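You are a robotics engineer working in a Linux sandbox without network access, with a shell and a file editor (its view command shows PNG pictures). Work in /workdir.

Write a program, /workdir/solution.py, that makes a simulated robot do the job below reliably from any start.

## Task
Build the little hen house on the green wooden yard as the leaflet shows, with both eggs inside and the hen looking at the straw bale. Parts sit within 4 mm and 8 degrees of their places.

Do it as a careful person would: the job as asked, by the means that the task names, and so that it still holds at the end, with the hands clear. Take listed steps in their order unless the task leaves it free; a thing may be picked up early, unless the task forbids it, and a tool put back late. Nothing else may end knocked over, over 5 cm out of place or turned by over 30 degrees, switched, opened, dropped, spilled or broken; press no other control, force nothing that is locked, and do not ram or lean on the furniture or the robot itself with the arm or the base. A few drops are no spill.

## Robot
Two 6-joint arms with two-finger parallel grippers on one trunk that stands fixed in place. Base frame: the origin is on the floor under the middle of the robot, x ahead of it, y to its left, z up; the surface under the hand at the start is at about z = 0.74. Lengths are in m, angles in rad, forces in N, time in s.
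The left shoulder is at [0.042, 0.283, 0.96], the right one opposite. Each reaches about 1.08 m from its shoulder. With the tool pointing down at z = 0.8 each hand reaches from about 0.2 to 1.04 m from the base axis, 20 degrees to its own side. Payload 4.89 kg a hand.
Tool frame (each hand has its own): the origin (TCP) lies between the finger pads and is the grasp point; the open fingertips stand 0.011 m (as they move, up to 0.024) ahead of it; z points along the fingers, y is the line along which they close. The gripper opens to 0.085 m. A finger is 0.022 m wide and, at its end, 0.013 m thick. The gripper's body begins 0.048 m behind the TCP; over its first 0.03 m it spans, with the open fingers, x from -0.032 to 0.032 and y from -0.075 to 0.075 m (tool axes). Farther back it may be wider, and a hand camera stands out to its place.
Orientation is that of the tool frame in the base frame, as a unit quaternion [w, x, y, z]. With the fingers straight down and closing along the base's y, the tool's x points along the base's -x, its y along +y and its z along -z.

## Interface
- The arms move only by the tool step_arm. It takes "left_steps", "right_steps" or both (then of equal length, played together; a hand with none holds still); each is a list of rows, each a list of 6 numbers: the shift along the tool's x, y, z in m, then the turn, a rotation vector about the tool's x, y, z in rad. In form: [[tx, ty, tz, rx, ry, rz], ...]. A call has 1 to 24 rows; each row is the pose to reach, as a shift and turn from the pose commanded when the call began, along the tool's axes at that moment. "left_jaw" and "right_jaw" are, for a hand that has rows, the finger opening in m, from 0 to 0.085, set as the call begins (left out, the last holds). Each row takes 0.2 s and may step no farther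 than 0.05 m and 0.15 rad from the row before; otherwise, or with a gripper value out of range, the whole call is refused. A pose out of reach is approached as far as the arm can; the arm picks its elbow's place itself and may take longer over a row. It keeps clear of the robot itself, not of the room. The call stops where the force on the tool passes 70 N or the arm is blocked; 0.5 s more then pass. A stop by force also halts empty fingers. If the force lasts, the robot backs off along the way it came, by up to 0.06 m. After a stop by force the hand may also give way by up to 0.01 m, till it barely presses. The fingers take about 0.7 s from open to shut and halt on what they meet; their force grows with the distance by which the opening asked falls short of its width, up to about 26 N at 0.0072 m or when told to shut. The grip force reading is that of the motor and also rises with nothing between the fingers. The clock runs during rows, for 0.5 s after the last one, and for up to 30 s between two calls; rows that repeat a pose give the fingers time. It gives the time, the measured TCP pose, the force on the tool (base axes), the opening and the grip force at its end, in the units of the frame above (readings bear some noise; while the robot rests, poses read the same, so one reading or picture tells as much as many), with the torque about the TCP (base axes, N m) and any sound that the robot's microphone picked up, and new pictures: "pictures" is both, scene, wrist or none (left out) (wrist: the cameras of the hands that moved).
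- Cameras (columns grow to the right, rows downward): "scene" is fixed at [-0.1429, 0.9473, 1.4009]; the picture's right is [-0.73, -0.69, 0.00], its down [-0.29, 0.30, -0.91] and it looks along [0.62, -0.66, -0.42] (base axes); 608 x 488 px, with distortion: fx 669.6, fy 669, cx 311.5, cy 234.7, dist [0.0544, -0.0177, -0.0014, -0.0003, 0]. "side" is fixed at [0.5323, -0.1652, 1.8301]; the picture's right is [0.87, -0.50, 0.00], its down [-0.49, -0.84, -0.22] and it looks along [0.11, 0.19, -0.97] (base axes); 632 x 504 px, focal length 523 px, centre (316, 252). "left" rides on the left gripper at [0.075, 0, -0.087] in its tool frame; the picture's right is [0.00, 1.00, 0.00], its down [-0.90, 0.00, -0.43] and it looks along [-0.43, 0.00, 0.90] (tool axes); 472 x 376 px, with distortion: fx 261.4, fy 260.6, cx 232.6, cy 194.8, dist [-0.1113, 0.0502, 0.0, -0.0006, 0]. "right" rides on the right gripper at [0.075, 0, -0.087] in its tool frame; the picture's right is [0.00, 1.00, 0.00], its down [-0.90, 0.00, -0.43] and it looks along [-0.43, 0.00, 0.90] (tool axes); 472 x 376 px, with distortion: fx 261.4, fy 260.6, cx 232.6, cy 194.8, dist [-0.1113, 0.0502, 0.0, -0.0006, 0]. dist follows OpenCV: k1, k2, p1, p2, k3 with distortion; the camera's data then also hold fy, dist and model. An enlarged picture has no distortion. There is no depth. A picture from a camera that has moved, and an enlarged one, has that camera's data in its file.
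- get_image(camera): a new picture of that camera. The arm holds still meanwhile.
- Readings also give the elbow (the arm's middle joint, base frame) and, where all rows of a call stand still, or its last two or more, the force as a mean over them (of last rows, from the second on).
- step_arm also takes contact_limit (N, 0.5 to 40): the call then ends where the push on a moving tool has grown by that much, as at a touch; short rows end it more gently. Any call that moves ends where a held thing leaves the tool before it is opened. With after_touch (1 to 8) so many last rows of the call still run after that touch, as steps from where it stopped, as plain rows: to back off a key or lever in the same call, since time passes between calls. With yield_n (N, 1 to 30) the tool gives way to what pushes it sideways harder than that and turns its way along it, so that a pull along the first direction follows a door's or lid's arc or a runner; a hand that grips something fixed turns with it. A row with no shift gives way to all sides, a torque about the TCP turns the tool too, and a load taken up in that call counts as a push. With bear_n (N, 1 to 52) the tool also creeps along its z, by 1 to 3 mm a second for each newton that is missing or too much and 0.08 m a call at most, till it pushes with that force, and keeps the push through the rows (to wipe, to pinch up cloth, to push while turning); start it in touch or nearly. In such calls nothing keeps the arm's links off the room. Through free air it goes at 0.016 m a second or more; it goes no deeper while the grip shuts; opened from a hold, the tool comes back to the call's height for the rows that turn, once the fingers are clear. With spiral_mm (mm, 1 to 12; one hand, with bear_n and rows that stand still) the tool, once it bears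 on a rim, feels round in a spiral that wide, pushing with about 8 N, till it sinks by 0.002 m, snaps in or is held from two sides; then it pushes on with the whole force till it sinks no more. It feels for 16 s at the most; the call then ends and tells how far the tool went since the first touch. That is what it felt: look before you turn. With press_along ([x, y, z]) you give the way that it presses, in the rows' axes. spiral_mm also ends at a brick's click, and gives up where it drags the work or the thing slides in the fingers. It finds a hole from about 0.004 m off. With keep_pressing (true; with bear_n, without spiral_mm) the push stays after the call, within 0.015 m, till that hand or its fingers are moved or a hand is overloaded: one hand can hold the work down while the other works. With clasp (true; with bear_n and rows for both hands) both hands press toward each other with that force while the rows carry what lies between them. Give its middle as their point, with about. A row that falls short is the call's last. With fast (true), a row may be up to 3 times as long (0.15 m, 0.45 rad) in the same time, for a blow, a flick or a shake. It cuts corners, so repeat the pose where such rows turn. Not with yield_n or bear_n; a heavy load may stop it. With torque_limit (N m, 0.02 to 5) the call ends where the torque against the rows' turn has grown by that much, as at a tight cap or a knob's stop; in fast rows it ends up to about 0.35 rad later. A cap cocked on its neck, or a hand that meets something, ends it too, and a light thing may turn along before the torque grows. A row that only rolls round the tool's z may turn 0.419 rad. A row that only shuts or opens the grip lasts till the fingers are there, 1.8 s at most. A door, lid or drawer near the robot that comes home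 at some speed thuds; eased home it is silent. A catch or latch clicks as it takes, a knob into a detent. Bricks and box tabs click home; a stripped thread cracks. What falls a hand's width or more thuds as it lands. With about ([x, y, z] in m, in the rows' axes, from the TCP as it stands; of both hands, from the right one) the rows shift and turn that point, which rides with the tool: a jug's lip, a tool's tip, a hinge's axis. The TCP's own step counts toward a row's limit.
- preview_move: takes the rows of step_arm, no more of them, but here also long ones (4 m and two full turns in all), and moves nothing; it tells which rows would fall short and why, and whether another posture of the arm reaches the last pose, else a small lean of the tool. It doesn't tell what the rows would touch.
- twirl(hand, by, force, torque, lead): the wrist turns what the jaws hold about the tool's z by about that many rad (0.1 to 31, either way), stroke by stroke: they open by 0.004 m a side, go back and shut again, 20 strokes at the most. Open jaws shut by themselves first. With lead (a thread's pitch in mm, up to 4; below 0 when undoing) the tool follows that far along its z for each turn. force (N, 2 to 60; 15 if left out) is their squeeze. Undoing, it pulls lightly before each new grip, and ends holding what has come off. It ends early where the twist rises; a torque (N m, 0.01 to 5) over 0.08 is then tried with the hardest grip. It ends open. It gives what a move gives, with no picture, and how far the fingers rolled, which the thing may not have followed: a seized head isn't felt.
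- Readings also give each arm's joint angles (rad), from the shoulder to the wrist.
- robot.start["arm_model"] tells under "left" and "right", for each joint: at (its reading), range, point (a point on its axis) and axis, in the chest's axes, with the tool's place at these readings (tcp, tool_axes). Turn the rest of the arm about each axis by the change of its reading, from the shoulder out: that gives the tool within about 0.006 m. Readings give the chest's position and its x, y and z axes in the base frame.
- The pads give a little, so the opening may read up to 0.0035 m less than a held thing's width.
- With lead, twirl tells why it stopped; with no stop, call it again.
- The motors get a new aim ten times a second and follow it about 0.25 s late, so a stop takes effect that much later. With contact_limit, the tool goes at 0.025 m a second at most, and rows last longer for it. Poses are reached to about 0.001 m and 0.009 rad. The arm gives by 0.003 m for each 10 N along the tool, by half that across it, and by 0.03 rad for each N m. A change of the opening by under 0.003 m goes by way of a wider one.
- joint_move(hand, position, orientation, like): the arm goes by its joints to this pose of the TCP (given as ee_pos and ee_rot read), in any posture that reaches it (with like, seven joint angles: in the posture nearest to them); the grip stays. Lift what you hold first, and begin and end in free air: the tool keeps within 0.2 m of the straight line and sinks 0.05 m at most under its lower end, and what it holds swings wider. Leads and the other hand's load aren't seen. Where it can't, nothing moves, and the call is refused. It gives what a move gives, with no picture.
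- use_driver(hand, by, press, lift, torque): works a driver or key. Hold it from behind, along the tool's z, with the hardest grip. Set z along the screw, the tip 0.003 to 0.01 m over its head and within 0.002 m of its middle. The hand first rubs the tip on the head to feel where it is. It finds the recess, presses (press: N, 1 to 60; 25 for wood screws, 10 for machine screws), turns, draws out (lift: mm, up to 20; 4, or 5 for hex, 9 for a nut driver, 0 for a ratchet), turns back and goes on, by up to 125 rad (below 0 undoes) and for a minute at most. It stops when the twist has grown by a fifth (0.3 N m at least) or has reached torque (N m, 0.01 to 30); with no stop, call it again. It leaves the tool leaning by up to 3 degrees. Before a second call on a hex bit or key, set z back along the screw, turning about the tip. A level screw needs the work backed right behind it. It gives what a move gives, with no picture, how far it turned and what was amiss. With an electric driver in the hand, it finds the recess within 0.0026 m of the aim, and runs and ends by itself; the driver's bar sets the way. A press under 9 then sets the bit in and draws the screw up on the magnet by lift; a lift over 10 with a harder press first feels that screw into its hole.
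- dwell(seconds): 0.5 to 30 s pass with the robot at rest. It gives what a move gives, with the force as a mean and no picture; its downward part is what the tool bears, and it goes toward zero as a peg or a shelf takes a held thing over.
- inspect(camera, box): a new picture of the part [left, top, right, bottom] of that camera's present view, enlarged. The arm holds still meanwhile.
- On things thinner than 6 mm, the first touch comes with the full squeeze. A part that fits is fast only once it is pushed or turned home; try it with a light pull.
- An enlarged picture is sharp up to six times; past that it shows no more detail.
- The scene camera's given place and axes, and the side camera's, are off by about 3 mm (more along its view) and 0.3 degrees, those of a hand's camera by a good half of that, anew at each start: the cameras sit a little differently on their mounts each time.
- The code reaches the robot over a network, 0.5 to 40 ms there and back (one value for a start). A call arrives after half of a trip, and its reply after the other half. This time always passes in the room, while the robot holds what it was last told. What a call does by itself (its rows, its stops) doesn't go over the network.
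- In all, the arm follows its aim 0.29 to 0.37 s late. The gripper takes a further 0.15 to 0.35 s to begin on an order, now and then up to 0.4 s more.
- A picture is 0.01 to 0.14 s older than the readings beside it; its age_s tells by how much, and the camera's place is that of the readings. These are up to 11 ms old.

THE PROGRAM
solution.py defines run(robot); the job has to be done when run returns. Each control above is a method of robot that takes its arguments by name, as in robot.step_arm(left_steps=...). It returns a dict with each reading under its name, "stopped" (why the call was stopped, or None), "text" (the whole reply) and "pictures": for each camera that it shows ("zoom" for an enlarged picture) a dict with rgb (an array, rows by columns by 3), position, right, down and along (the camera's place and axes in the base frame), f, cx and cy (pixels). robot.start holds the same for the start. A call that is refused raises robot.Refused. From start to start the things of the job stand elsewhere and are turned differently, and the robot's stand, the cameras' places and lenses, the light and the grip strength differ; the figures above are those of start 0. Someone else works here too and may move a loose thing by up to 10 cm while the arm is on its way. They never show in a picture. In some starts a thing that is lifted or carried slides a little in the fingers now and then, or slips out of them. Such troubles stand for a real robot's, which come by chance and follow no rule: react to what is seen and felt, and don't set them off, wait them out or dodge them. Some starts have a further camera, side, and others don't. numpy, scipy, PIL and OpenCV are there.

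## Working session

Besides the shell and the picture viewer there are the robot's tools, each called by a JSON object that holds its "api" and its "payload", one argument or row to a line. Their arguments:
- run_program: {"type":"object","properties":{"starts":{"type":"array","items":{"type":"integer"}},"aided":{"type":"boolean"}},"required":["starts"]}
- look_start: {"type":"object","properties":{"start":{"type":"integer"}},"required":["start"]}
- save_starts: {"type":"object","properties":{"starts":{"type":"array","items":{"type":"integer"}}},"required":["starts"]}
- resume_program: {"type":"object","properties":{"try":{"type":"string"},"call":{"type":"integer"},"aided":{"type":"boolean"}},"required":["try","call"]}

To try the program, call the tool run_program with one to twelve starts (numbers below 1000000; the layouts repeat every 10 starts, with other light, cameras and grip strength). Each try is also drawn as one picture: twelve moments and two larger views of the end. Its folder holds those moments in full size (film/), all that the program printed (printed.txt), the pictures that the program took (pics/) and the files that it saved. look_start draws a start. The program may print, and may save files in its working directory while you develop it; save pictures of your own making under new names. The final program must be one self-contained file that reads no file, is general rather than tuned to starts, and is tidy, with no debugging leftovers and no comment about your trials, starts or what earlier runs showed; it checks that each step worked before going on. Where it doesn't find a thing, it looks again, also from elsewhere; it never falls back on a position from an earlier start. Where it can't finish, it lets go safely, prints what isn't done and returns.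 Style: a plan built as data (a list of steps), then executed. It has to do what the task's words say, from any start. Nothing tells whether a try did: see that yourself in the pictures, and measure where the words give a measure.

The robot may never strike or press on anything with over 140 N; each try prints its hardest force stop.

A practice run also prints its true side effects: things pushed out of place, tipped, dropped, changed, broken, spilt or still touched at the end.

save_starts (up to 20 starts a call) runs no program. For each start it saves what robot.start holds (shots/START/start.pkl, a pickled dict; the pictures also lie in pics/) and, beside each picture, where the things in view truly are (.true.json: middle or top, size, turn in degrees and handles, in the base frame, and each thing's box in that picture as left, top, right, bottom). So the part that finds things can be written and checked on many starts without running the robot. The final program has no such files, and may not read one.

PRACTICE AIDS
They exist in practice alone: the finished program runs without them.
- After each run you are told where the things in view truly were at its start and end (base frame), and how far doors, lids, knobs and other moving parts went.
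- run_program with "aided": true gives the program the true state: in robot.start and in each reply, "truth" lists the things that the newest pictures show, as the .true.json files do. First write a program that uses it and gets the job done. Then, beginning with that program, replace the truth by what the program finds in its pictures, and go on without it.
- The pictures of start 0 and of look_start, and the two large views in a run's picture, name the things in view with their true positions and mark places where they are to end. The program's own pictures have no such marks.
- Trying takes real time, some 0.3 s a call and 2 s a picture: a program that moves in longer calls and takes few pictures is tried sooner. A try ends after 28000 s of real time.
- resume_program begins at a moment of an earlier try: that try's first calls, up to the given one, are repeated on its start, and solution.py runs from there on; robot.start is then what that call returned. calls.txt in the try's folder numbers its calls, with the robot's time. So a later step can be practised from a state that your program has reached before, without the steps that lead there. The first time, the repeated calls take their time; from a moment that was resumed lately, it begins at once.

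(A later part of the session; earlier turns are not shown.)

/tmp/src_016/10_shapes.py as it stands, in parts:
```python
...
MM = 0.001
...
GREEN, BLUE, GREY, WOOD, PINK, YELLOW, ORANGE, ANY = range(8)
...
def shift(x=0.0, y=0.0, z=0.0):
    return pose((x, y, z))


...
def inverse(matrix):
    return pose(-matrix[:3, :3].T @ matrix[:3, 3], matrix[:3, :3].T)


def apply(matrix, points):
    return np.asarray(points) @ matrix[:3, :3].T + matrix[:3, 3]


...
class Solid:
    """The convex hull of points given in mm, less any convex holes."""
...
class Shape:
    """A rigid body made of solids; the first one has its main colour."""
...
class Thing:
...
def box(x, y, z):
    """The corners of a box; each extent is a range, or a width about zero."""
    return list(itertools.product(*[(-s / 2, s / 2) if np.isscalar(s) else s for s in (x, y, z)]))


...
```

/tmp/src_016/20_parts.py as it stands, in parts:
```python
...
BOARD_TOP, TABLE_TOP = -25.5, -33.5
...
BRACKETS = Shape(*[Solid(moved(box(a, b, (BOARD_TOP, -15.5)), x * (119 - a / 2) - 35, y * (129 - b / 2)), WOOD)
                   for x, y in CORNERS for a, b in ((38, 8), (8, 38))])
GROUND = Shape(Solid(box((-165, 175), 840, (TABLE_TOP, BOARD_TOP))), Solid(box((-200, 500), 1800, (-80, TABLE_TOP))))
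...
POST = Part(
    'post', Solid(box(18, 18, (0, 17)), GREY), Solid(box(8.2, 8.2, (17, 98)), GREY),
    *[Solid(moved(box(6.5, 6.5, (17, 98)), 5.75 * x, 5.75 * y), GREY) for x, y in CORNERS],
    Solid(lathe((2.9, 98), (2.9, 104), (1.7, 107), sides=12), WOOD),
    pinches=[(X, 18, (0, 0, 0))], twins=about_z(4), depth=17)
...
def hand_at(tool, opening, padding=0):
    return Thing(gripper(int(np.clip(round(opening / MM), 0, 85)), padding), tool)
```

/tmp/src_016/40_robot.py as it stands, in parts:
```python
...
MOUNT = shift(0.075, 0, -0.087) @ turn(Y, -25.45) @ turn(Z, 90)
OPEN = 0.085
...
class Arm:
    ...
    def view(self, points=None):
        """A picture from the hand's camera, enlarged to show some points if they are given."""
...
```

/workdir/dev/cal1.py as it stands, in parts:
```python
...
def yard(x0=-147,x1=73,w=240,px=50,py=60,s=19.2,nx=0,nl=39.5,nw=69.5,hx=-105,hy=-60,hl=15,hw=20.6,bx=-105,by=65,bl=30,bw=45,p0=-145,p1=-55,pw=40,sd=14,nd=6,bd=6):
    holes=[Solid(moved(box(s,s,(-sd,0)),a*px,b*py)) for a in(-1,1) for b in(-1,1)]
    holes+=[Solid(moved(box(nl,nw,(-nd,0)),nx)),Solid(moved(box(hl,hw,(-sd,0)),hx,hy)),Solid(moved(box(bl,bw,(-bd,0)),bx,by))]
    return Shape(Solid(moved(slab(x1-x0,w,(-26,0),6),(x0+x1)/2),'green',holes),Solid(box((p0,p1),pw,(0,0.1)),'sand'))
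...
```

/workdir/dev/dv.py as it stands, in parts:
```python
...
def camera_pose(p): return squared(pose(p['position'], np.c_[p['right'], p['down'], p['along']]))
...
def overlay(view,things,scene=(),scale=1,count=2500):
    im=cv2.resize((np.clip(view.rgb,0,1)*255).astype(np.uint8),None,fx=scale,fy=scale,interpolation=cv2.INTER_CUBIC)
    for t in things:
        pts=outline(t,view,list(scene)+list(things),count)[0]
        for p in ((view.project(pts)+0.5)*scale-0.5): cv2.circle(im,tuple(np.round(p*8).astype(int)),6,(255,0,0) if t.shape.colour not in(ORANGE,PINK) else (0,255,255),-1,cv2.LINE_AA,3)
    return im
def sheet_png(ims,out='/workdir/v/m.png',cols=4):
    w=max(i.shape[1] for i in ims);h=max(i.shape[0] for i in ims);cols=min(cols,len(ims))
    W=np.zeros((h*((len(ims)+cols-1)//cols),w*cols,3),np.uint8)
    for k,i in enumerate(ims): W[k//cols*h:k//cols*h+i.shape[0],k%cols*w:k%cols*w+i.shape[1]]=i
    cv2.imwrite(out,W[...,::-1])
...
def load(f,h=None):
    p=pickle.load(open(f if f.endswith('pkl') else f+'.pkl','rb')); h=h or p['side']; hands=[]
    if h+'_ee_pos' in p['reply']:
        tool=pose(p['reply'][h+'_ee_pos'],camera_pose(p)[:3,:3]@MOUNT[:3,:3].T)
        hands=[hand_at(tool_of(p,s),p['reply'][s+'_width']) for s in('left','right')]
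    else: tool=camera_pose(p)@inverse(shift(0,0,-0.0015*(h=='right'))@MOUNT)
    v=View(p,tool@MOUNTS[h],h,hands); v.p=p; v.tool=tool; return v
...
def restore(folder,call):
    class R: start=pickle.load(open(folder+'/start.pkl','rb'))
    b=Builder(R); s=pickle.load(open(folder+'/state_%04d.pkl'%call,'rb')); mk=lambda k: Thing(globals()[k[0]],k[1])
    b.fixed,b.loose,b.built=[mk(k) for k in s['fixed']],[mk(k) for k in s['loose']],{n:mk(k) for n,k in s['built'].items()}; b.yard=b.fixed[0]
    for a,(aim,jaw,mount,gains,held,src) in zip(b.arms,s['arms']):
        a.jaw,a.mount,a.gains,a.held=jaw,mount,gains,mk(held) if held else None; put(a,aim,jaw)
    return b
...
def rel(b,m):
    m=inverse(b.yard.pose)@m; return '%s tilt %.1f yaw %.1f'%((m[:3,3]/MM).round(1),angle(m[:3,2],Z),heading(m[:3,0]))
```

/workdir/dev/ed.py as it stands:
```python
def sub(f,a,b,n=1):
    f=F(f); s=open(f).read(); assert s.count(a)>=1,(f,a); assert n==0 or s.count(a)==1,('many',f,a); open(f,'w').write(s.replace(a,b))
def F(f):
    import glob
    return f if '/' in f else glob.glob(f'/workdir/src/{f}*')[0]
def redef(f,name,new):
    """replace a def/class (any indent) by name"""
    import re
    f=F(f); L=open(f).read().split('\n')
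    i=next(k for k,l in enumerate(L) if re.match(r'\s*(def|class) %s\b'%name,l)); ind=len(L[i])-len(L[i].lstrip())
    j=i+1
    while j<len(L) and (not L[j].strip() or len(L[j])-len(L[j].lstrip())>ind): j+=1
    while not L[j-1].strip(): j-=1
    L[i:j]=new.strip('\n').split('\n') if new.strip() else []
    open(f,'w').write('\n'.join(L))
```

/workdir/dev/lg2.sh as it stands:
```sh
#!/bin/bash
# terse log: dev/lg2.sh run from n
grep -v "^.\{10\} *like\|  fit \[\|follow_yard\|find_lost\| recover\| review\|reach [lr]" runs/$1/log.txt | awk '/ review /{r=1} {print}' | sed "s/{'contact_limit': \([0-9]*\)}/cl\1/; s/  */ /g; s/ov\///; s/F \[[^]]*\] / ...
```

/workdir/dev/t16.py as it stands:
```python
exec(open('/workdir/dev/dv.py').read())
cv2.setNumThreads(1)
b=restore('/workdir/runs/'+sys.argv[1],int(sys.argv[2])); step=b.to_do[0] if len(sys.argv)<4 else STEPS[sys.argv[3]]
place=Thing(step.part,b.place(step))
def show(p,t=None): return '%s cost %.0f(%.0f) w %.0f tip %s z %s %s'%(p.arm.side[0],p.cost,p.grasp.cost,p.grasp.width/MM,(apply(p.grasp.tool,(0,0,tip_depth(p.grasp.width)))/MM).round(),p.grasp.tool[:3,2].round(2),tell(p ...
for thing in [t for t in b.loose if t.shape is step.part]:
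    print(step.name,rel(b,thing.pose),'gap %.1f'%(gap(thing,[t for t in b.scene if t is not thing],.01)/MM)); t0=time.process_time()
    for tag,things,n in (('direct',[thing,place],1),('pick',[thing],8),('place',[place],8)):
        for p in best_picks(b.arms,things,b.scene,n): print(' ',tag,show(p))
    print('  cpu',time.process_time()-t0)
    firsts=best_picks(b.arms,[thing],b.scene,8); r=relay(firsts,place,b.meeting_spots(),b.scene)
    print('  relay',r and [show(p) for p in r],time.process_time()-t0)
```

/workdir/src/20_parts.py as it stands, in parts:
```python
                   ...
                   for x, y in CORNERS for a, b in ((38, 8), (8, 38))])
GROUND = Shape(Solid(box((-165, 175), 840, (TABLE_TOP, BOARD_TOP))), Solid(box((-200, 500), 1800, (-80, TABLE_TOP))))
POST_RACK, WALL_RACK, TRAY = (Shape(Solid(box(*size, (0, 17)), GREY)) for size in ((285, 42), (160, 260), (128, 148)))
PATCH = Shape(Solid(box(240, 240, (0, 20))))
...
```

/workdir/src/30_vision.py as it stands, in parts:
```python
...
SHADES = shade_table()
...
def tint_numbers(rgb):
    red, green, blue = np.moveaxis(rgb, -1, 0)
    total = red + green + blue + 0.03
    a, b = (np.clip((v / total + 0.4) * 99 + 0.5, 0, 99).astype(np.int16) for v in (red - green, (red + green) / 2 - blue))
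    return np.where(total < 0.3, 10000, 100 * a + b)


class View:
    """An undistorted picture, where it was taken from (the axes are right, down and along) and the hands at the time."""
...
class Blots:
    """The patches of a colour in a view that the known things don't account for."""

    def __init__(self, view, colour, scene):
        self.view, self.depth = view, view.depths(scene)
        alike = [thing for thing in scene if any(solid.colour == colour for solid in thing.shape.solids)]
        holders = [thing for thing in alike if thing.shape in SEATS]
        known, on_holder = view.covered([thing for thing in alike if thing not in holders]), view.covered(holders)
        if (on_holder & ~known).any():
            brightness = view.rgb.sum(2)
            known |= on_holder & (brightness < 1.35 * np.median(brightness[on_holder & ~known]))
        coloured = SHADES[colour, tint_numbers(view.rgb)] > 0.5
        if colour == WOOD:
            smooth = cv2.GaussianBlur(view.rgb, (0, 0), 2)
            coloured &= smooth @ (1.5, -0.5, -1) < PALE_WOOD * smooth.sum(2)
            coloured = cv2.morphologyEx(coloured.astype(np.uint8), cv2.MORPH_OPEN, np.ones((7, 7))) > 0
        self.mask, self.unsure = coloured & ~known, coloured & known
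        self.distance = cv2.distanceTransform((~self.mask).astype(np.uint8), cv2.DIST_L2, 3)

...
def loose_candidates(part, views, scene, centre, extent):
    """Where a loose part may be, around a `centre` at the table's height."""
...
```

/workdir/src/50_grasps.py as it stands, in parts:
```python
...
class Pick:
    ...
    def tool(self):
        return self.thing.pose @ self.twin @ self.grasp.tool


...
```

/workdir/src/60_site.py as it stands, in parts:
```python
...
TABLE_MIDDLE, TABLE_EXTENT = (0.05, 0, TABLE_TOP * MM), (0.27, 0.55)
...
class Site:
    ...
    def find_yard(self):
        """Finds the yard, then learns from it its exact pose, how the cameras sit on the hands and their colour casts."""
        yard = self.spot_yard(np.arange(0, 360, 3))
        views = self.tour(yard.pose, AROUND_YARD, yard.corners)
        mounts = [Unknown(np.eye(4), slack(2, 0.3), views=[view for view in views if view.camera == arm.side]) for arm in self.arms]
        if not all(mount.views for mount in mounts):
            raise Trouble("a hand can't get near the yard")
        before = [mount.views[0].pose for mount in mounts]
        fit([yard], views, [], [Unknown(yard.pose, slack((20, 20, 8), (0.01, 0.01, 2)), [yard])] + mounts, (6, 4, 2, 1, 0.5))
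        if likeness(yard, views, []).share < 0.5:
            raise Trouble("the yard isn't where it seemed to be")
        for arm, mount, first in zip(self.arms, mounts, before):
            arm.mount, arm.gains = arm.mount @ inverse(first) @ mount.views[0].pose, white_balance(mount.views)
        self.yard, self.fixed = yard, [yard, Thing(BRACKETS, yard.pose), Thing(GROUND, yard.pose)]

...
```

View /workdir/v/m.png

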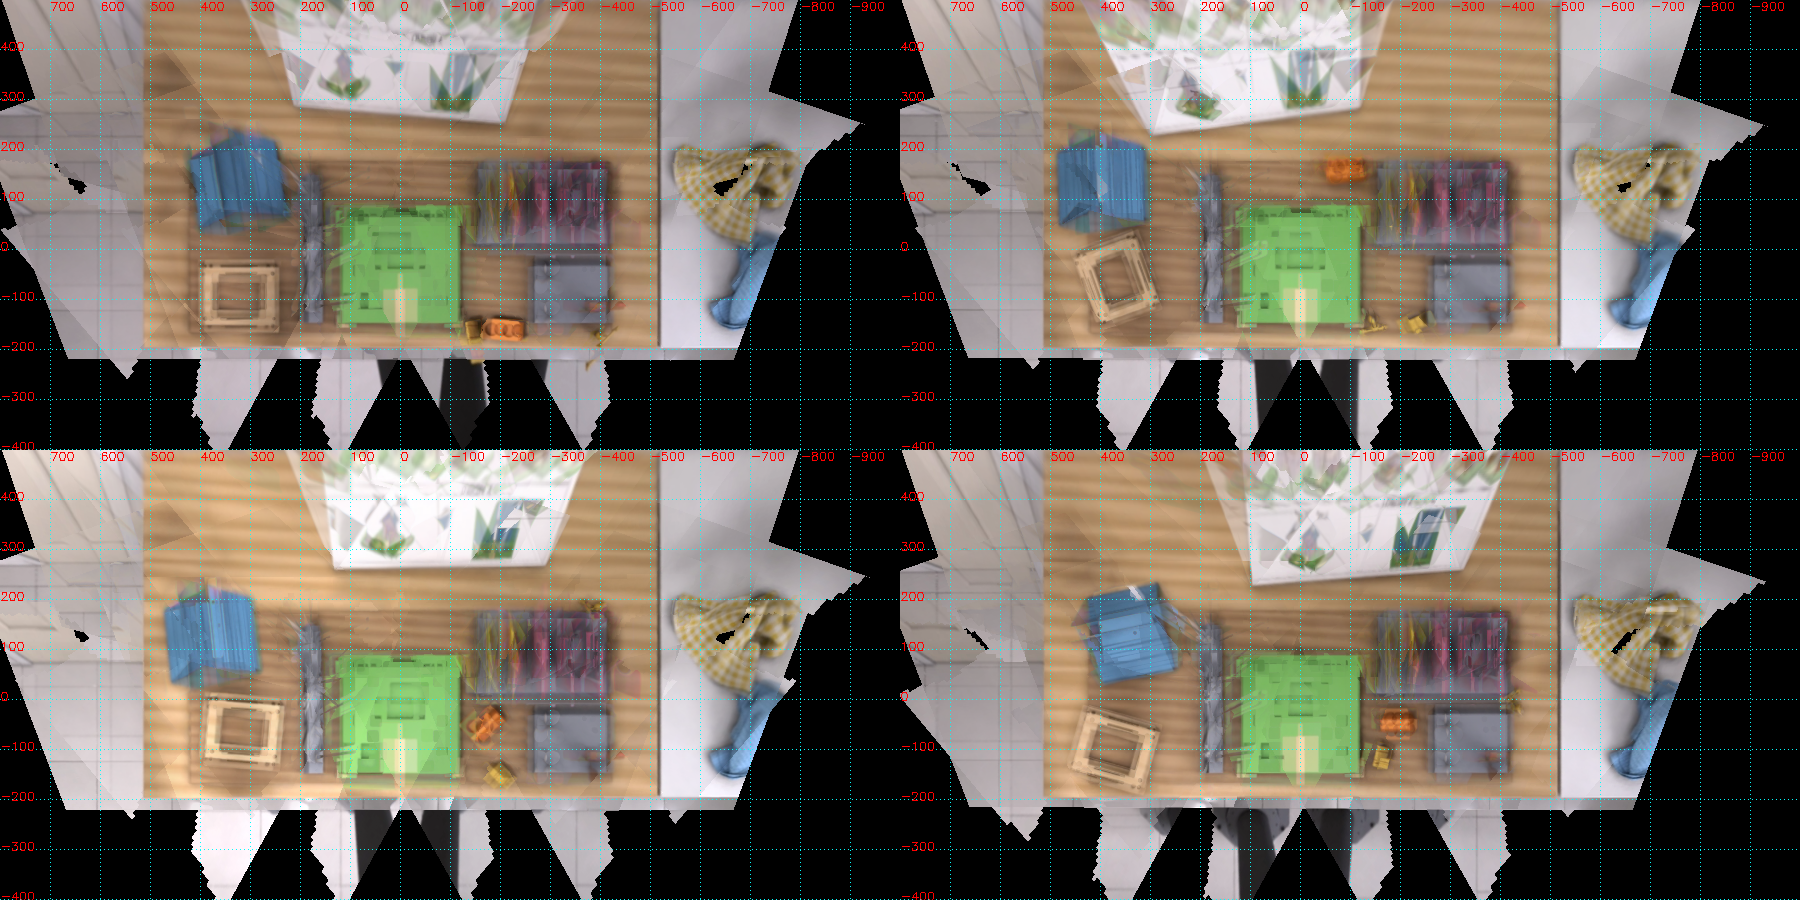

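```bash
cd /workdir && W=170 dev/lg2.sh 017_start70 "DEV DROP hen" 30 | grep -v "measure" ; echo; W=170 dev/lg2.sh 017_start78 "DEV DROP gable" 150 | grep -v "measure \(post\|egg\|nest\|window\|plain\|door\|ceil\|YARD\)"
```

```text
1676/ 345 DEV DROP hen [-117.6 -369.9 107.4] tilt 1.3 yaw -90.3
1678/ 345 TEXT [heard: thud]
1679/ 345 TROUBLE the hen slipped out of the fingers
1741/ 358 find hen
1741/ 361 rated [(hen, -34, 0.08), (hen, -43, 0.08), (hen, -51, 0.05), (hen, -55, 0.01), (hen, -69, 0.01)] [ -27.1 -294.5 -23.4] tilt 93.9 yaw -8.9 109_r_hen
1741/ 361 rated [(hen, 0, 0.0), (hen, -527, 0.0)] [-117.6 -369.9 185.6] tilt 1.3 yaw -90.2 110_r_hen
1741/ 361 find -> False
1741/ 361 survey 
1794/ 365 find hen
1794/ 366 find -> False
1794/ 366 survey -> [(LEAFLET, [253.1 90.3 -27.3] tilt 0.0 yaw 7.4), (POST_RACK, [ -2.7 177. -25.6] tilt 0.0 yaw -0.1), (WALL_RACK, [ 82.9 -279.9 -25.4] tilt 0.0 yaw -0.0
1819/ 371 build ======== hen call 797
1819/ 371 TROUBLE the hen isnt to be seen
1842/ 380 survey 
1892/ 383 find hen
1892/ 385 find -> False
1892/ 385 survey -> [(LEAFLET, [253.2 90.3 -27.3] tilt 0.0 yaw 7.4), (POST_RACK, [ -2.7 177. -25.6] tilt 0.0 yaw -0.1), (WALL_RACK, [ 82.9 -279.9 -25.4] tilt 0.0 yaw -0.0
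1917/ 389 build ======== hen call 838
1917/ 389 TROUBLE the hen isnt to be seen
1941/ 399 survey 
1991/ 402 find hen
1991/ 404 find -> False
1991/ 404 survey -> [(LEAFLET, [253.1 90.5 -27.5] tilt 0.0 yaw 7.4), (POST_RACK, [ -2.7 177. -25.6] tilt 0.0 yaw -0.1), (WALL_RACK, [ 82.9 -279.9 -25.4] tilt 0.0 yaw -0.0
2016/ 409 build ======== hen call 879

2316/ 530 DEV DROP gable [ 82.8 -215.3 112.5] tilt 0.2 yaw -0.3
2318/ 530 TEXT [heard: thud]
2319/ 530 TROUBLE the gable slipped out of the fingers
2362/ 542 find gable
2362/ 547 rated [(gabl, 543, 0.6), (gabl, 0, 0.0), (gabl, -13, 0.08), (gabl, -24, 0.01), (gabl, -49, 0.05)] [ 86.9 -217.4 -5.7] tilt 90.2 yaw -0.9 151_r_gable
2362/ 548 rated [(gabl, -121, 0.0), (gabl, -465, 0.07)] [ 83.9 -215.9 167.5] tilt 0.4 yaw 0.2 152_r_gable
2381/ 553 rated [(gabl, 585, 0.73), (gabl, -86, 0.25)] [ 87.2 -217.5 -5.5] tilt 90.1 yaw 179.0 153_r_gable
2381/ 554 rated [(gabl, 581, 0.72), (gabl, -425, 0.03)] [ 87.2 -217.5 -5.5] tilt 90.0 yaw -1.0 154_r_gable
2381/ 554 find -> True
2403/ 558 measure gable share 0.66 w 387 [50.6 -1.2 89.3] tilt 0.2 yaw 90.4 155_gable
2403/ 559 build ======== front gable call 977
2403/ 596 pick_up right cost 83(48) w 66 tip [-10. 1. 18.] lean 0>-177 cam 150
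2441/ 597 measure gable share 0.85 w 299 [ 86.8 -217.3 -5.9] tilt 89.4 yaw 179.1 157_gable
2453/ 597 move r cl20 tip [ 86.7 -218.1 22.5] tilt 89.4 yaw 179.1 w 13.9 the held thing left the tool; the commanded pose is now the measured one
2453/ 597 TROUBLE the gable slipped out of the fingers
2453/ 597 TROUBLE the gable slipped out of the fingers
2498/ 609 find gable
2498/ 614 rated [(gabl, 565, 0.59), (gabl, 0, 0.0), (gabl, 0, 0.0), (gabl, -16, 0.01), (gabl, -26, 0.06)] [ 82.8 -210. -5.1] tilt 90.6 yaw -1.3 159_r_gable
2498/ 615 rated [(gabl, 568, 0.59), (gabl, -587, 0.05)] [ 82.8 -210. -5.1] tilt 90.5 yaw 178.7 160_r_gable
2516/ 619 rated [(gabl, 672, 0.78), (gabl, -16, 0.32)] [ 83.1 -210. -5.7] tilt 90.1 yaw 178.8 161_r_gable
2516/ 620 rated [(gabl, 661, 0.77), (gabl, 656, 0.77), (gabl, -517, 0.01)] [ 83.1 -210.1 -5.7] tilt 90.1 yaw -1.3 162_r_gable
2516/ 620 find -> True
2539/ 624 measure gable share 0.65 w 375 [50.9 -1.7 89.2] tilt 0.1 yaw 90.2 163_gable
2539/ 625 build ======== front gable call 1017
2539/ 662 pick_up right cost 88(50) w 59 tip [-1. 1. 20.] lean 0>-23 cam -180
2575/ 663 measure gable share 0.81 w 245 [ 82.6 -210.1 -5.4] tilt 90.4 yaw 178.7 165_gable
2588/ 663 move r cl20 tip [ 83. -210. 23.8] tilt 90.4 yaw 178.3 w 59.4 
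2588/ 663 pick_up -> width 59.4
2588/ 663 put_aside 
2601/ 664 move r cl15 tip [-69.4 339.4 6.4] tilt 90.4 yaw 178.3 w 59.4 
2604/ 664 move r cl3 tip [-69.2 340.5 -23.4] tilt 90.4 yaw 178.3 w 59.4 CONTACT
2608/ 664 TROUBLE the gable was hemmed in
2654/ 674 find gable
2654/ 678 rated [(gabl, 740, 0.71)] [-69.9 340.9 -23.5] tilt 90.3 yaw -1.0 167_r_gable
2654/ 678 rated [(gabl, 726, 0.71)] [-69.9 340.9 -23.6] tilt 90.2 yaw 179.0 168_r_gable
2673/ 683 rated [(gabl, 632, 0.76)] [-70.2 340.7 -23.8] tilt 90.2 yaw 178.8 169_r_gable
2673/ 684 rated [(gabl, 656, 0.77), (gabl, 642, 0.76)] [-70.2 340.7 -23.8] tilt 90.3 yaw 178.9 170_r_gable
2673/ 684 find -> True
2700/ 688 measure gable share 0.67 w 399 [50.4 -1.1 89.6] tilt 0.2 yaw 90.5 171_gable
2700/ 689 build ======== front gable call 1063
2700/ 790 pick_up left cost 97(60) w 66 tip [13. 1. 19.] lean 0>15 cam -150
2741/ 790 measure gable share 0.79 w 225 [-69.7 340.7 -23.6] tilt 90.3 yaw 178.9 173_gable
2753/ 790 move l {} tool [-81.4 319.7 2.4] tilt 179.4 yaw -150.0 w 8.1 the held thing left the tool; the commanded pose is now the measured one
2758/ 790 TROUBLE the fingers missed the gable
2758/ 790 TROUBLE the fingers missed the gable
2809/ 804 find gable
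2809/ 807 rated [(gabl, 893, 0.78)] [-78.3 364.4 -23.5] tilt 90.4 yaw -4.2 175_r_gable
2809/ 808 rated [(gabl, -661, 0.03)] [-66.6 342.9 -19.3] tilt 88.7 yaw 177.4 176_r_gable
2830/ 813 rated [(gabl, 568, 0.73)] [-78.3 364.2 -23.5] tilt 90.0 yaw 175.9 177_r_gable
2830/ 814 rated [(gabl, 562, 0.73), (gabl, -461, 0.04)] [-78.3 364.2 -23.6] tilt 90.0 yaw -4.1 178_r_gable
2830/ 814 find -> True
2857/ 818 measure gable share 0.67 w 394 [50.3 -0.8 89.8] tilt 0.2 yaw 90.5 179_gable
2857/ 819 build ======== front gable call 1110
2857/ 925 pick_up left cost 88(56) w 66 tip [ 6. 1. 15.] lean 0>29 cam -150
2898/ 925 measure gable share 0.79 w 228 [-78.3 364. -23.4] tilt 90.2 yaw 175.7 181_gable
2910/ 925 move l cl20 tip [-78.4 364.5 6. ] tilt 90.0 yaw 175.9 w 65.2 
2910/ 925 pick_up -> width 65.2
2910/ 925 put_aside 
2912/ 925 move l cl15 tip [-68.6 360.6 7.1] tilt 89.9 yaw 175.9 w 65.2 
2915/ 925 move l cl3 tip [-68.5 361.5 -23.6] tilt 90.0 yaw 175.9 w 65.2 CONTACT
2919/ 926 TROUBLE the gable was hemmed in
2972/ 938 find gable
2972/ 940 rated [(gabl, 770, 0.73)] [-68.9 362. -23.7] tilt 90.3 yaw 176.1 183_r_gable
2972/ 941 rated [(gabl, 775, 0.73)] [-68.9 362. -23.8] tilt 90.5 yaw 176.1 184_r_gable
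2993/ 946 rated [(gabl, 682, 0.78)] [-68.8 362.1 -23.9] tilt 90.1 yaw -3.9 185_r_gable
2993/ 947 rated [(gabl, 671, 0.77), (gabl, 666, 0.77)] [-68.8 362.1 -23.9] tilt 90.0 yaw 176.0 186_r_gable
2993/ 947 find -> True
3020/ 951 measure gable share 0.65 w 367 [50.5 -1.2 89.1] tilt 0.2 yaw 90.4 187_gable
3020/ 952 build ======== front gable call 1157
3020/1051 pick_up left cost 98(59) w 66 tip [ 9. 1. 17.] lean 0>49 cam -150
3061/1051 measure gable share 0.80 w 232 [-68.8 361.8 -23.9] tilt 90.2 yaw 176.1 189_gable
3073/1052 TROUBLE the fingers missed the gable
3073/1052 TROUBLE the fingers missed the gable
3124/1062 find gable
3124/1065 rated [(gabl, 878, 0.78)] [-72.4 371.5 -23.8] tilt 90.5 yaw 176.3 191_r_gable
3124/1066 rated [(gabl, 862, 0.77)] [-72.4 371.5 -23.8] tilt 90.4 yaw 176.3 192_r_gable
3146/1070 rated [(gabl, 717, 0.79)] [-72.5 371.6 -23.6] tilt 90.3 yaw -3.7 193_r_gable
3146/1071 rated [(gabl, 709, 0.79), (gabl, 699, 0.79)] [-72.5 371.6 -23.6] tilt 90.3 yaw 176.3 194_r_gable
3146/1071 find -> True
3172/1075 measure gable share 0.65 w 364 [50.5 -1.4 89.2] tilt 0.2 yaw 90.1 195_gable
3172/1076 DEV SKIP front gable
3172/1076 build ======== roof call 1198
3172/1078 pick_up left cost 75(21) w 16 tip [0. 0. 2.] lean 5>-148 cam -160
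3185/1079 measure roof share 0.83 w 538 [140.1 350.3 33. ] tilt 4.6 yaw 19.5 197_roof
3194/1079 move l cl20 tip [140.6 350. 67. ] tilt 4.2 yaw 19.4 w 15.9 
3194/1079 pick_up -> width 15.9
3208/1082 measure roof share 0.55 w 374 [ -1. -0.7 173.3] tilt 0.2 yaw -0.6 198_roof
3208/1083 insert lean 1>-34 cam 179
3212/1083 move l cl3 tip [ -0. -1.8 156.5] tilt 0.3 yaw -0.6 w 15.9 
3218/1083 move l cl3 tip [ -0.3 -0.8 149.9] tilt 0.3 yaw -0.6 w 15.9 
3219/1083 move l cl6 tip [ -0.2 0.2 144.5] tilt 0.3 yaw -0.6 w 15.9 
3221/1083 move l cl6 tip [ -0.2 -0.6 139.7] tilt 0.3 yaw -0.6 w 15.9 
3221/1083 insert -> True
3225/1084 measure roof share 0.62 w 603 [ -0.2 -0.6 139.5] tilt 0.7 yaw -0.2 200_roof
3225/1084 build ======== straw bale call 1224
3225/1095 pick_up right cost 77(25) w 44 tip [-3. 0. 19.] lean 14>-151 cam -152
3249/1096 measure straw bale share 0.84 w 77 [-142.7 -226.5 -25.6] tilt 0.3 yaw 28.1 201_straw_bale
3259/1096 move r cl20 tip [-140.8 -225.9 3. ] tilt 0.4 yaw 28.4 w 43.8 
3259/1096 pick_up -> width 43.8
3273/1097 move r cl15 tip [-106.6 64.7 18.7] tilt 0.2 yaw 179.9 w 43.8 
3278/1099 measure straw bale share 0.68 w 92 [-106.6 64.7 18.7] tilt 1.0 yaw -179.7 202_straw_bale
3278/1099 insert lean 14>-2 cam -0
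3284/1099 move r cl3 tip [-103.7 65.6 1.2] tilt 0.3 yaw 179.9 w 43.8 
3294/1099 move r cl3 tip [-105.4 65.1 -3.2] tilt 0.3 yaw 179.9 w 43.8 
3295/1099 move r cl6 tip [-105.4 65.2 -4.2] tilt 0.3 yaw 179.9 w 43.8 
3297/1099 move r cl6 tip [-105.1 65.3 -8.1] tilt 0.3 yaw 179.9 w 43.8 
3297/1099 insert -> True
3300/1100 measure straw bale share 0.80 w 113 [-105.4 65.3 -8.2] tilt 0.2 yaw 179.5 204_straw_bale
3300/1100 build ======== hen call 1259
3300/1107 pick_up right cost 119(34) w 14 tip [-10. 0. 33.] lean 59>-89 cam -91
3329/1108 measure hen share 0.58 w 65 [-115.8 -369.4 -19.7] tilt 1.3 yaw -89.7 205_hen
3339/1108 move r cl20 tip [-115.3 -368.2 11.9] tilt 1.5 yaw -89.5 w 14.1 
3339/1108 pick_up -> width 14.1
3354/1109 move r cl15 tip [-104.6 -60.7 16.6] tilt 0.2 yaw 90.0 w 14.1 
3361/1111 measure hen share 0.58 w 157 [-104.3 -59.7 16.5] tilt 1.1 yaw 90.1 206_hen
3361/1111 insert lean 59>90 cam 89
3366/1111 move r cl3 tip [-105.5 -59.2 2.5] tilt 0.2 yaw 90.1 w 14.1 
3376/1112 move r cl3 tip [-105. -60.1 -4. ] tilt 0.3 yaw 90.1 w 14.1 
3377/1112 move r cl6 tip [-104.8 -60.1 -7.5] tilt 0.4 yaw 90.0 w 14.1 
3379/1112 move r cl6 tip [-105. -60.3 -12.4] tilt 0.3 yaw 90.0 w 14.1 CONTACT
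3379/1112 insert -> True
3382/1112 measure hen share 0.54 w 128 [-105.4 -60.6 -12.3] tilt 1.0 yaw 90.2 208_hen
3382/1112 build ======== weather vane call 1295
3382/1145 pick_up right cost 118(73) w 18 tip [ 1. -6. 1.] lean 9>-167 cam -167
3427/1146 measure weather vane share 0.86 w 156 [ 112.2 -102.4 -17. ] tilt 95.5 yaw -75.6 209_weather_vane
3437/1146 move r cl20 tip [ 113.1 -103.1 15. ] tilt 95.6 yaw -75.6 w 17.4 
3437/1146 pick_up -> width 17.4
3437/1146 hand_over 
3450/1150 measure weather vane share 0.71 w 199 [-100.6 -0.5 251. ] tilt 68.8 yaw -146.9 210_weather_vane
3455/1151 measure weather vane share 0.74 w 194 [-100.7 -0.6 251.1] tilt 69.0 yaw -147.0 212_weather_vane
3481/1154 measure weather vane share 0.58 w 62 [ -1. 2.6 203.3] tilt 0.9 yaw -90.9 213_weather_vane
3481/1154 insert lean 1>-100 cam 90
3485/1154 move l cl3 tip [ -0.4 0.2 184.6] tilt 0.2 yaw -90.2 w 2.9 
3495/1154 move l cl3 tip [ -0.6 -0.6 179.3] tilt 0.2 yaw -90.2 w 2.9 
3496/1154 move l cl6 tip [ -0.8 -0.5 175.7] tilt 0.2 yaw -90.2 w 2.9 
3498/1154 move l cl6 tip [ -0.8 -0.5 170.9] tilt 0.1 yaw -90.2 w 2.9 
3498/1154 insert -> True
3502/1155 measure weather vane share 0.70 w 160 [ -0.5 -0.6 170.7] tilt 1.0 yaw -89.8 215_weather_vane
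3528/1159 measure weather vane share 0.32 w -24 [ -0.5 -0.6 170.5] tilt 0.9 yaw -89.7 216_weather_vane
3528/1160 measure hen share 0.43 w 105 [-106. -60. -11.8] tilt 1.1 yaw 90.1 217_hen
3528/1160 measure straw bale share 0.74 w 115 [-105.6 64.8 -7.8] tilt 0.9 yaw -0.5 218_straw_bale
3528/1161 measure roof share 0.55 w 688 [ -0.2 -0.8 139.4] tilt 0.7 yaw -0.1 219_roof
3528/1161 finish 
3535/1161 END nest [-0.22 -0.15 0.48] 0.4
```

```bash
cd /workdir && (python3 dev/t16.py 017_start78 1063 > /tmp/a.txt 2>&1 &  python3 dev/t16.py 017_start75 887 > /tmp/b.txt 2>&1; wait); cat /tmp/a.txt /tmp/b.txt; ls runs/017_start70/ov | sed -n '215,225p'; ls runs/017_start70/film
```

```text
front gable [-70.2 340.7 -23.8] tilt 90.3 yaw 178.9 gap -0.7
  place r cost 35(12) w 4 tip [-0.  0.  5.] z [ 0.  0. -1.] lean  0> 150 cam  -90
  place r cost 35(12) w 4 tip [-0.  0.  5.] z [ 0.  0. -1.] lean  0> 150 cam  -90
  place r cost 37(14) w 4 tip [-0.  0. 13.] z [ 0.  0. -1.] lean  0> 150 cam  -90
  place r cost 37(14) w 4 tip [-0.  0. 13.] z [ 0.  0. -1.] lean  0> 150 cam  -90
  place l cost 37(12) w 4 tip [-0.  0.  5.] z [ 0.  0. -1.] lean  0> 150 cam   90
  place l cost 37(12) w 4 tip [-0.  0.  5.] z [ 0.  0. -1.] lean  0> 150 cam   90
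  place l cost 39(14) w 4 tip [-0.  0. 13.] z [ 0.  0. -1.] lean  0> 150 cam   90
  place l cost 39(14) w 4 tip [-0.  0. 13.] z [ 0.  0. -1.] lean  0> 150 cam   90
  cpu 87.36931216100001
  relay None 89.952488422
hen [ -80.5 -182.5  -18.9] tilt 90.1 yaw 125.2 gap -0.2
  pick r cost 151(99) w 45 tip [ 0.  0. 26.] z [0.   0.87 0.5 ] lean 30>-145 cam -145
  place r cost 87(34) w 14 tip [-10.   0.  33.] z [ 0.87  0.   -0.5 ] lean 60>  90 cam   90
  place r cost 87(39) w 14 tip [-12.   0.  41.] z [ 0.87  0.   -0.5 ] lean 60>  90 cam  -90
  place r cost 88(39) w 14 tip [-12.   0.  41.] z [ 0.87  0.   -0.5 ] lean 60>  90 cam   90
  place r cost 93(52) w 14 tip [-20.   0.  40.] z [ 0.71  0.   -0.71] lean 45>  90 cam  -90
  place r cost 95(52) w 14 tip [-20.   0.  40.] z [ 0.71  0.   -0.71] lean 45>  90 cam   90
  place r cost 96(54) w 14 tip [-21.   0.  33.] z [ 0.71  0.   -0.71] lean 45>  90 cam  -90
  place r cost 97(54) w 14 tip [-21.   0.  33.] z [ 0.71  0.   -0.71] lean 45>  90 cam   90
  place r cost 102(59) w 14 tip [-17.   0.  50.] z [ 0.87  0.   -0.5 ] lean 60>  90 cam  -90
  cpu 20.948141004
  relay None 27.175545987
108_fit.jpg
108_fit.pkl
109_r_hen.jpg
109_r_hen.pkl
110_r_hen.jpg
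110_r_hen.pkl
111_straw_bale.jpg
111_straw_bale.pkl
112_roof.jpg
112_roof.pkl
113_fit.jpg
00_0s.png
01_60s.png
02_117s.png
03_226s.png
04_391s.png
05_610s.png
06_987s.png
07_1222s.png
08_1516s.png
09_1878s.png
10_2333s.png
11_2754s.png
```

View /workdir/runs/017_start70/ov/109_r_hen.jpg

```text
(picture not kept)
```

```bash
cd /workdir && for d in runs/01[3-6]_start*; do echo "$d: $(grep -v '^All parts' $d/printed.txt | sort | uniq -c | sed 's/^ *//' | tr '\n' ';' | cut -c1-330)"; done; for d in runs/017_start*; do echo "$d: $(grep -c 'DEV DROP' $d/printed.txt) drops, $(grep -c slipped $d/printed.txt) slips"; done
```

```text
runs/013_start41: 1 Not done: weather vane.;1 back wall: the right arm was stopped on its way;1 front gable: the fingers missed the gable;1 front wall: the doorway wall didn't come up freely;12 weather vane: the right hand has no free way;
runs/013_start42: 1 Not done: nest, left egg, right egg, back left post, back wall, left wall, ceiling frame, back gable, front gable, roof, straw bale, hen, weather vane.;1 ceiling frame: the place for the ceiling frame has moved;3 nest: no hand can get at the nest;1 nest: the nest has to go in first;8 nest: the nest isn't to be seen;
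runs/013_start44: 1 Not done: right wall, front wall, ceiling frame, back gable, front gable, roof, straw bale, hen, weather vane.;1 back wall: the back wall didn't go in;1 back wall: the plain wall was hemmed in;12 right wall: the window wall isn't to be seen;
runs/013_start46: 1 Not done: nest, left egg, right egg, front right post, front wall, roof, weather vane.;1 left wall: the fingers missed the window wall;12 nest: the nest isn't to be seen;1 straw bale: the straw bale didn't go in;1 weather vane: the fingers missed the weather vane;
runs/013_start48: 1 Not done: nest, left egg, right egg, back left post, back right post, back wall, left wall, roof, weather vane.;1 nest: the left hand has no free way;1 nest: the nest has to go in first;8 nest: the nest isn't to be seen;2 nest: the yard isn't to be seen;5 right wall: the fingers missed the window wall;1 weather vane: the right
runs/013_start50: 1 The hen house is built.;1 front left post: the front left post didn't go in;1 hen: the hen didn't go in;1 roof: the roof has to go in first;1 straw bale: the left arm was stopped on its way;1 straw bale: the straw bale won't go in;1 weather vane: the weather vane was hemmed in;
runs/014_start48: 
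runs/015_start48: 
runs/016_start51: 
runs/016_start52: 
runs/016_start53: 1 weather vane: the weather vane was hemmed in;
runs/016_start55: 1 DEV ABORT;1 back wall: the plain wall isn't to be seen;1 ceiling frame: no hand can get at the ceiling frame;1 front gable: the gable isn't to be seen;1 hen: the fingers missed the hen;1 weather vane: the weather vane was hemmed in;
runs/016_start57: 
runs/016_start59: 1 ceiling frame: the ceiling frame isn't where it was;
runs/016_start64: 1 weather vane: the fingers missed the weather vane;
runs/016_start66: 1 ceiling frame: the place for the ceiling frame has moved;1 left wall: the fingers missed the window wall;
runs/017_start70: 3 drops, 4 slips
runs/017_start71: 3 drops, 3 slips
runs/017_start72: 3 drops, 4 slips
runs/017_start73: 3 drops, 3 slips
runs/017_start74: 3 drops, 3 slips
runs/017_start75: 3 drops, 5 slips
runs/017_start76: 3 drops, 3 slips
runs/017_start77: 3 drops, 3 slips
runs/017_start78: 3 drops, 4 slips
runs/017_start79: 3 drops, 3 slips
```

```bash
cd /workdir && for s in 74 79 75; do echo == $s; W=150 dev/lg2.sh 017_start$s "DEV DROP hen" 70 | grep -v "measure \(post\|egg\|nest\|window\|plain\|door\|ceil\|YARD\|roof\|straw\|gable\)" | head -22; done
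```

```text
== 74
1731/ 382 DEV DROP hen [-115.5 -368.7 69.1] tilt 1.3 yaw -89.9
1732/ 382 TEXT [heard: thud]
1734/ 382 TROUBLE the hen slipped out of the fingers
1793/ 395 find hen
1793/ 398 rated [(hen, 96, 0.48)] [-117.9 -597.4 -27.1] tilt 63.7 yaw -90.3 137_r_hen
1793/ 398 rated [(hen, -28, 0.0), (hen, -522, 0.0)] [-116.3 -369.8 146.1] tilt 1.1 yaw -89.7 138_r_hen
1811/ 403 rated [(hen, 265, 0.57)] [-117.1 -598. -25.5] tilt 64.3 yaw -89.3 139_r_hen
1811/ 403 rated [(hen, 263, 0.57)] [-117.1 -597.9 -25.5] tilt 64.3 yaw -89.3 140_r_hen
1811/ 403 find -> True
1841/ 409 build ======== hen call 769
1841/ 423 pick_up right cost 37(15) w 14 tip [-11. 0. 21.] lean 4>-92 cam -90
1869/ 423 measure hen share 0.75 w 112 [-117.2 -598.1 -25.6] tilt 63.2 yaw -89.4 143_hen
1880/ 423 move r cl20 tip [-117.1 -597.4 6.3] tilt 63.4 yaw -89.8 w 14.1 
1880/ 423 pick_up -> width 14.1
1880/ 423 hand_over 
1901/ 435 measure hen share 0.56 w 110 [-99.8 -0.3 250.6] tilt 14.4 yaw -126.4 144_hen
1907/ 436 measure hen share 0.57 w 101 [-100.9 -1.9 250.9] tilt 15.7 yaw -126.6 146_hen
1934/ 437 move l cl15 tip [-104.6 -59.7 18.6] tilt 0.1 yaw 90.0 w 12.8 
1934/ 440 measure hen share 0.63 w 91 [-104.6 -59. 20. ] tilt 1.4 yaw 89.9 147_hen
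1934/ 441 insert lean 29>90 cam 90
1942/ 441 move l cl3 tip [-104.5 -60.1 2.9] tilt 0.2 yaw 89.9 w 12.8 
1952/ 441 move l cl3 tip [-104.5 -59.9 0.8] tilt 0.3 yaw 89.8 w 12.8 CONTACT
== 79
2758/ 691 DEV DROP hen [-115.9 -369.1 12.4] tilt 0.7 yaw -90.0
2762/ 691 TROUBLE the hen slipped out of the fingers
2826/ 705 find hen
2826/ 709 rated [(hen, 165, 0.56), (hen, 20, 0.32), (hen, -9, 0.26), (hen, -18, 0.25)] [-125.3 -594.9 -25.9] tilt 64.0 yaw -99.5 193_r_hen
2826/ 709 rated [(hen, -135, 0.0), (hen, -515, 0.0)] [-117.6 -369.9 88.8] tilt 1.3 yaw -90.4 194_r_hen
2849/ 716 rated [(hen, 330, 0.62), (hen, -229, 0.02), (hen, -240, 0.04), (hen, -302, 0.03)] [-125.6 -595.3 -25.6] tilt 64.2 yaw -98.6 195_r_hen
2849/ 717 rated [(hen, 328, 0.62), (hen, -230, 0.14), (hen, -249, 0.12), (hen, -273, 0.08)] [-125.6 -595.3 -25.5] tilt 64.3 yaw -98.6 196_r_hen
2849/ 717 find -> True
2873/ 722 build ======== hen call 1127
2873/ 741 pick_up right cost 39(20) w 14 tip [-4. 0. 25.] lean 4>-99 cam -99
2905/ 741 measure hen share 0.74 w 114 [-125.4 -595.3 -25.3] tilt 62.8 yaw -98.7 199_hen
2918/ 741 move r cl20 tip [-125.5 -594.3 7. ] tilt 62.7 yaw -99.0 w 13.9 
2918/ 741 pick_up -> width 13.9
2918/ 741 hand_over 
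2941/ 756 measure hen share 0.63 w 152 [ -99.1 -199.3 250.7] tilt 5.5 yaw -128.0 200_hen
2948/ 757 measure hen share 0.62 w 120 [ -99.1 -199.1 250.7] tilt 5.2 yaw -128.6 202_hen
2974/ 758 move l cl15 tip [-105.6 -58. 20.3] tilt 0.4 yaw 89.8 w 13.9 
2974/ 760 measure hen share 0.56 w 65 [-105.8 -56.9 20.8] tilt 0.6 yaw 90.2 203_hen
2974/ 761 insert lean 60>90 cam 89
2980/ 761 move l cl3 tip [-103.9 -59.2 2.1] tilt 0.0 yaw 90.2 w 13.9 
2990/ 761 move l cl3 tip [-104.7 -60.4 1.1] tilt 0.0 yaw 90.2 w 13.9 CONTACT
3001/ 761 move l cl3 tip [-105.1 -59.8 1. ] tilt 0.1 yaw 90.2 w 13.9 CONTACT
== 75
1691/ 342 DEV DROP hen [-115.9 -369.4 71.1] tilt 1.3 yaw -90.4
1693/ 342 TEXT [heard: thud]
1694/ 342 TROUBLE the hen slipped out of the fingers
1744/ 354 find hen
1744/ 360 rated [(hen, 427, 0.66), (hen, -115, 0.01), (hen, -122, 0.02), (hen, -132, 0.02), (hen, -148, 0.01)] [-119. -394.3 4.4] tilt 96.7 yaw 82.6 1
1744/ 361 rated [(hen, -127, 0.0), (hen, -518, 0.01)] [-114.8 -366.7 147.6] tilt 2.4 yaw -92.0 115_r_hen
1766/ 367 rated [(hen, 317, 0.66), (hen, 309, 0.65), (hen, -50, 0.3)] [-119. -394.2 4.1] tilt 96.3 yaw 81.9 116_r_hen
1766/ 368 rated [(hen, 314, 0.66)] [-119. -394.2 4.1] tilt 96.4 yaw 85.1 117_r_hen
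1766/ 368 find -> True
1785/ 371 build ======== hen call 800
1785/ 376 pick_up right cost 122(46) w 14 tip [-15. 0. 36.] lean 36>88 cam 90
1799/ 376 measure hen share 0.60 w 73 [-119.4 -394.3 4. ] tilt 96.3 yaw 86.4 120_hen
1810/ 376 move r cl20 tip [-118.9 -394. 35.9] tilt 96.3 yaw 86.0 w 13.9 
1810/ 376 pick_up -> width 13.9
1815/ 377 move r {} tip [-104.5 -257.5 133.7] tilt 76.7 yaw 43.8 w 0.0 the held thing left the tool; the commanded pose is now the measured one
1815/ 377 TEXT [heard: thud, stopped in row 20 (right hand): the held thing left the tool; the commanded pose is now the measured one]
1815/ 377 TROUBLE the hen slipped out of the fingers
1864/ 389 find hen
1864/ 395 rated [(hen, 543, 0.62), (hen, -107, 0.01), (hen, -125, 0.01), (hen, -165, 0.0), (hen, -178, 0.0)] [-117.9 -174.8 -18.9] tilt 90.4 yaw 125.3
1864/ 396 rated [(hen, -135, 0.0), (hen, -332, 0.0)] [-104.7 -257.8 134.1] tilt 77.0 yaw 44.3 123_r_hen
1896/ 403 rated [(hen, 346, 0.65)] [-118. -175.1 -18.5] tilt 90.4 yaw 125.3 124_r_hen
1896/ 403 rated [(hen, 347, 0.65)] [-118. -175.1 -18.5] tilt 90.4 yaw 125.3 125_r_hen
```

```bash
cd /workdir && cp -r src /tmp/src_017 && cat > /tmp/p.py <<'E'
exec(open('/workdir/dev/ed.py').read())
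sub('20',"Solid(box((-200, 500), 1800, (-80, TABLE_TOP))))\n","Solid(box((-198, 500), 1030, (-80, TABLE_TOP))))\nSIDE_TABLE = Shape(Solid(box((-198, 500), (-1000, -515), (-80, TABLE_TOP)), GREY))\n")
sub('60',"[yard, Thing(BRACKETS, yard.pose), Thing(GROUND, yard.pose)]","[yard] + [Thing(shape, yard.pose) for shape in (BRACKETS, GROUND, SIDE_TABLE)]")
sub('30',"""        coloured = SHADES[colour, tint_numbers(view.rgb)] > 0.5
""","""        if colour == GREY:
            known |= ~cv2.erode((self.depth < 9).astype(np.uint8), np.ones((9, 9))).astype(bool)
        coloured = SHADES[colour, tint_numbers(view.rgb)] > 0.5
""")
sub('30','''"""The patches of a colour in a view that the known things don't account for."""''','''"""The patches of a colour in a view that the known things, and the grey floor beyond them, don't account for."""''')
E
python3 /tmp/p.py; cat >> dev/dv.py <<'E'
def pic_view(run,name,b,side):
    import json
    d=json.load(open(f'/workdir/runs/{run}/pics/{name}.json')); d['rgb']=cv2.imread(f'/workdir/runs/{run}/pics/{name}.png')[...,::-1].copy()
    a=b.arms[side=='right']; tool=camera_pose(d)@inverse(shift(0,0,-0.0015*(side=='right'))@MOUNT)
    return View(d,tool@a.mount,side,[hand_at(tool,OPEN)],a.gains)
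def upgrade(b):
    if not any(t.shape is SIDE_TABLE for t in b.fixed): b.fixed.append(Thing(SIDE_TABLE,b.yard.pose))
    return b
E
cat > /tmp/t.py <<'E'
exec(open('/workdir/dev/dv.py').read())
run='017_start79'; b=upgrade(restore('/workdir/runs/'+run,410))
for names in (['384_zoom','386_zoom','389_zoom','392_zoom'],[f'{n}_left' for n in range(419,430,2)]+[f'{n}_right' for n in range(433,444,2)]):
    vs=[pic_view(run,n,b,'right' if 'right' in n else 'left') for n in names]
    t0=time.process_time(); c=apply(b.yard.pose,(-.115,.177,TABLE_TOP*MM)) if len(vs)==4 else b.table
    r=loose_candidates(POST,vs,b.scene,c,(.2,.2) if len(vs)==4 else TABLE_EXTENT)
    print([(round(l.share,2),round(l.weight),rel(b,t.pose)) for t,l in r[:3]],time.process_time()-t0)
    if len(vs)==4: sheet_png([overlay(v,[r[0][0]],b.scene) for v in vs]+[(v.rgb*255*(0.3+0.7*Blots(v,GREY,b.scene).mask[...,None])).clip(0,255).astype(np.uint8) for v in vs])
E
python3 /tmp/t.py
```

```text
[(np.float64(0.73), 1116, '[-121.   182.8    0.9] tilt 90.1 yaw -117.7'), (np.float64(0.52), 513, '[-34.5 137.2   0.7] tilt 89.9 yaw 33.8'), (np.float64(0.47), 337, '[-35.2 138.    6.4] tilt 89.4 yaw 62.5')] 6.954887526
[(np.float64(0.66), 1243, '[-121.2  183.5    1.4] tilt 89.4 yaw 62.3'), (np.float64(0.63), 1158, '[-121.5  182.8    0.4] tilt 89.0 yaw 62.5'), (np.float64(0.64), 1136, '[-121.7  182.4    0.6] tilt 89.0 yaw -117.8')] 10.56292469
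```

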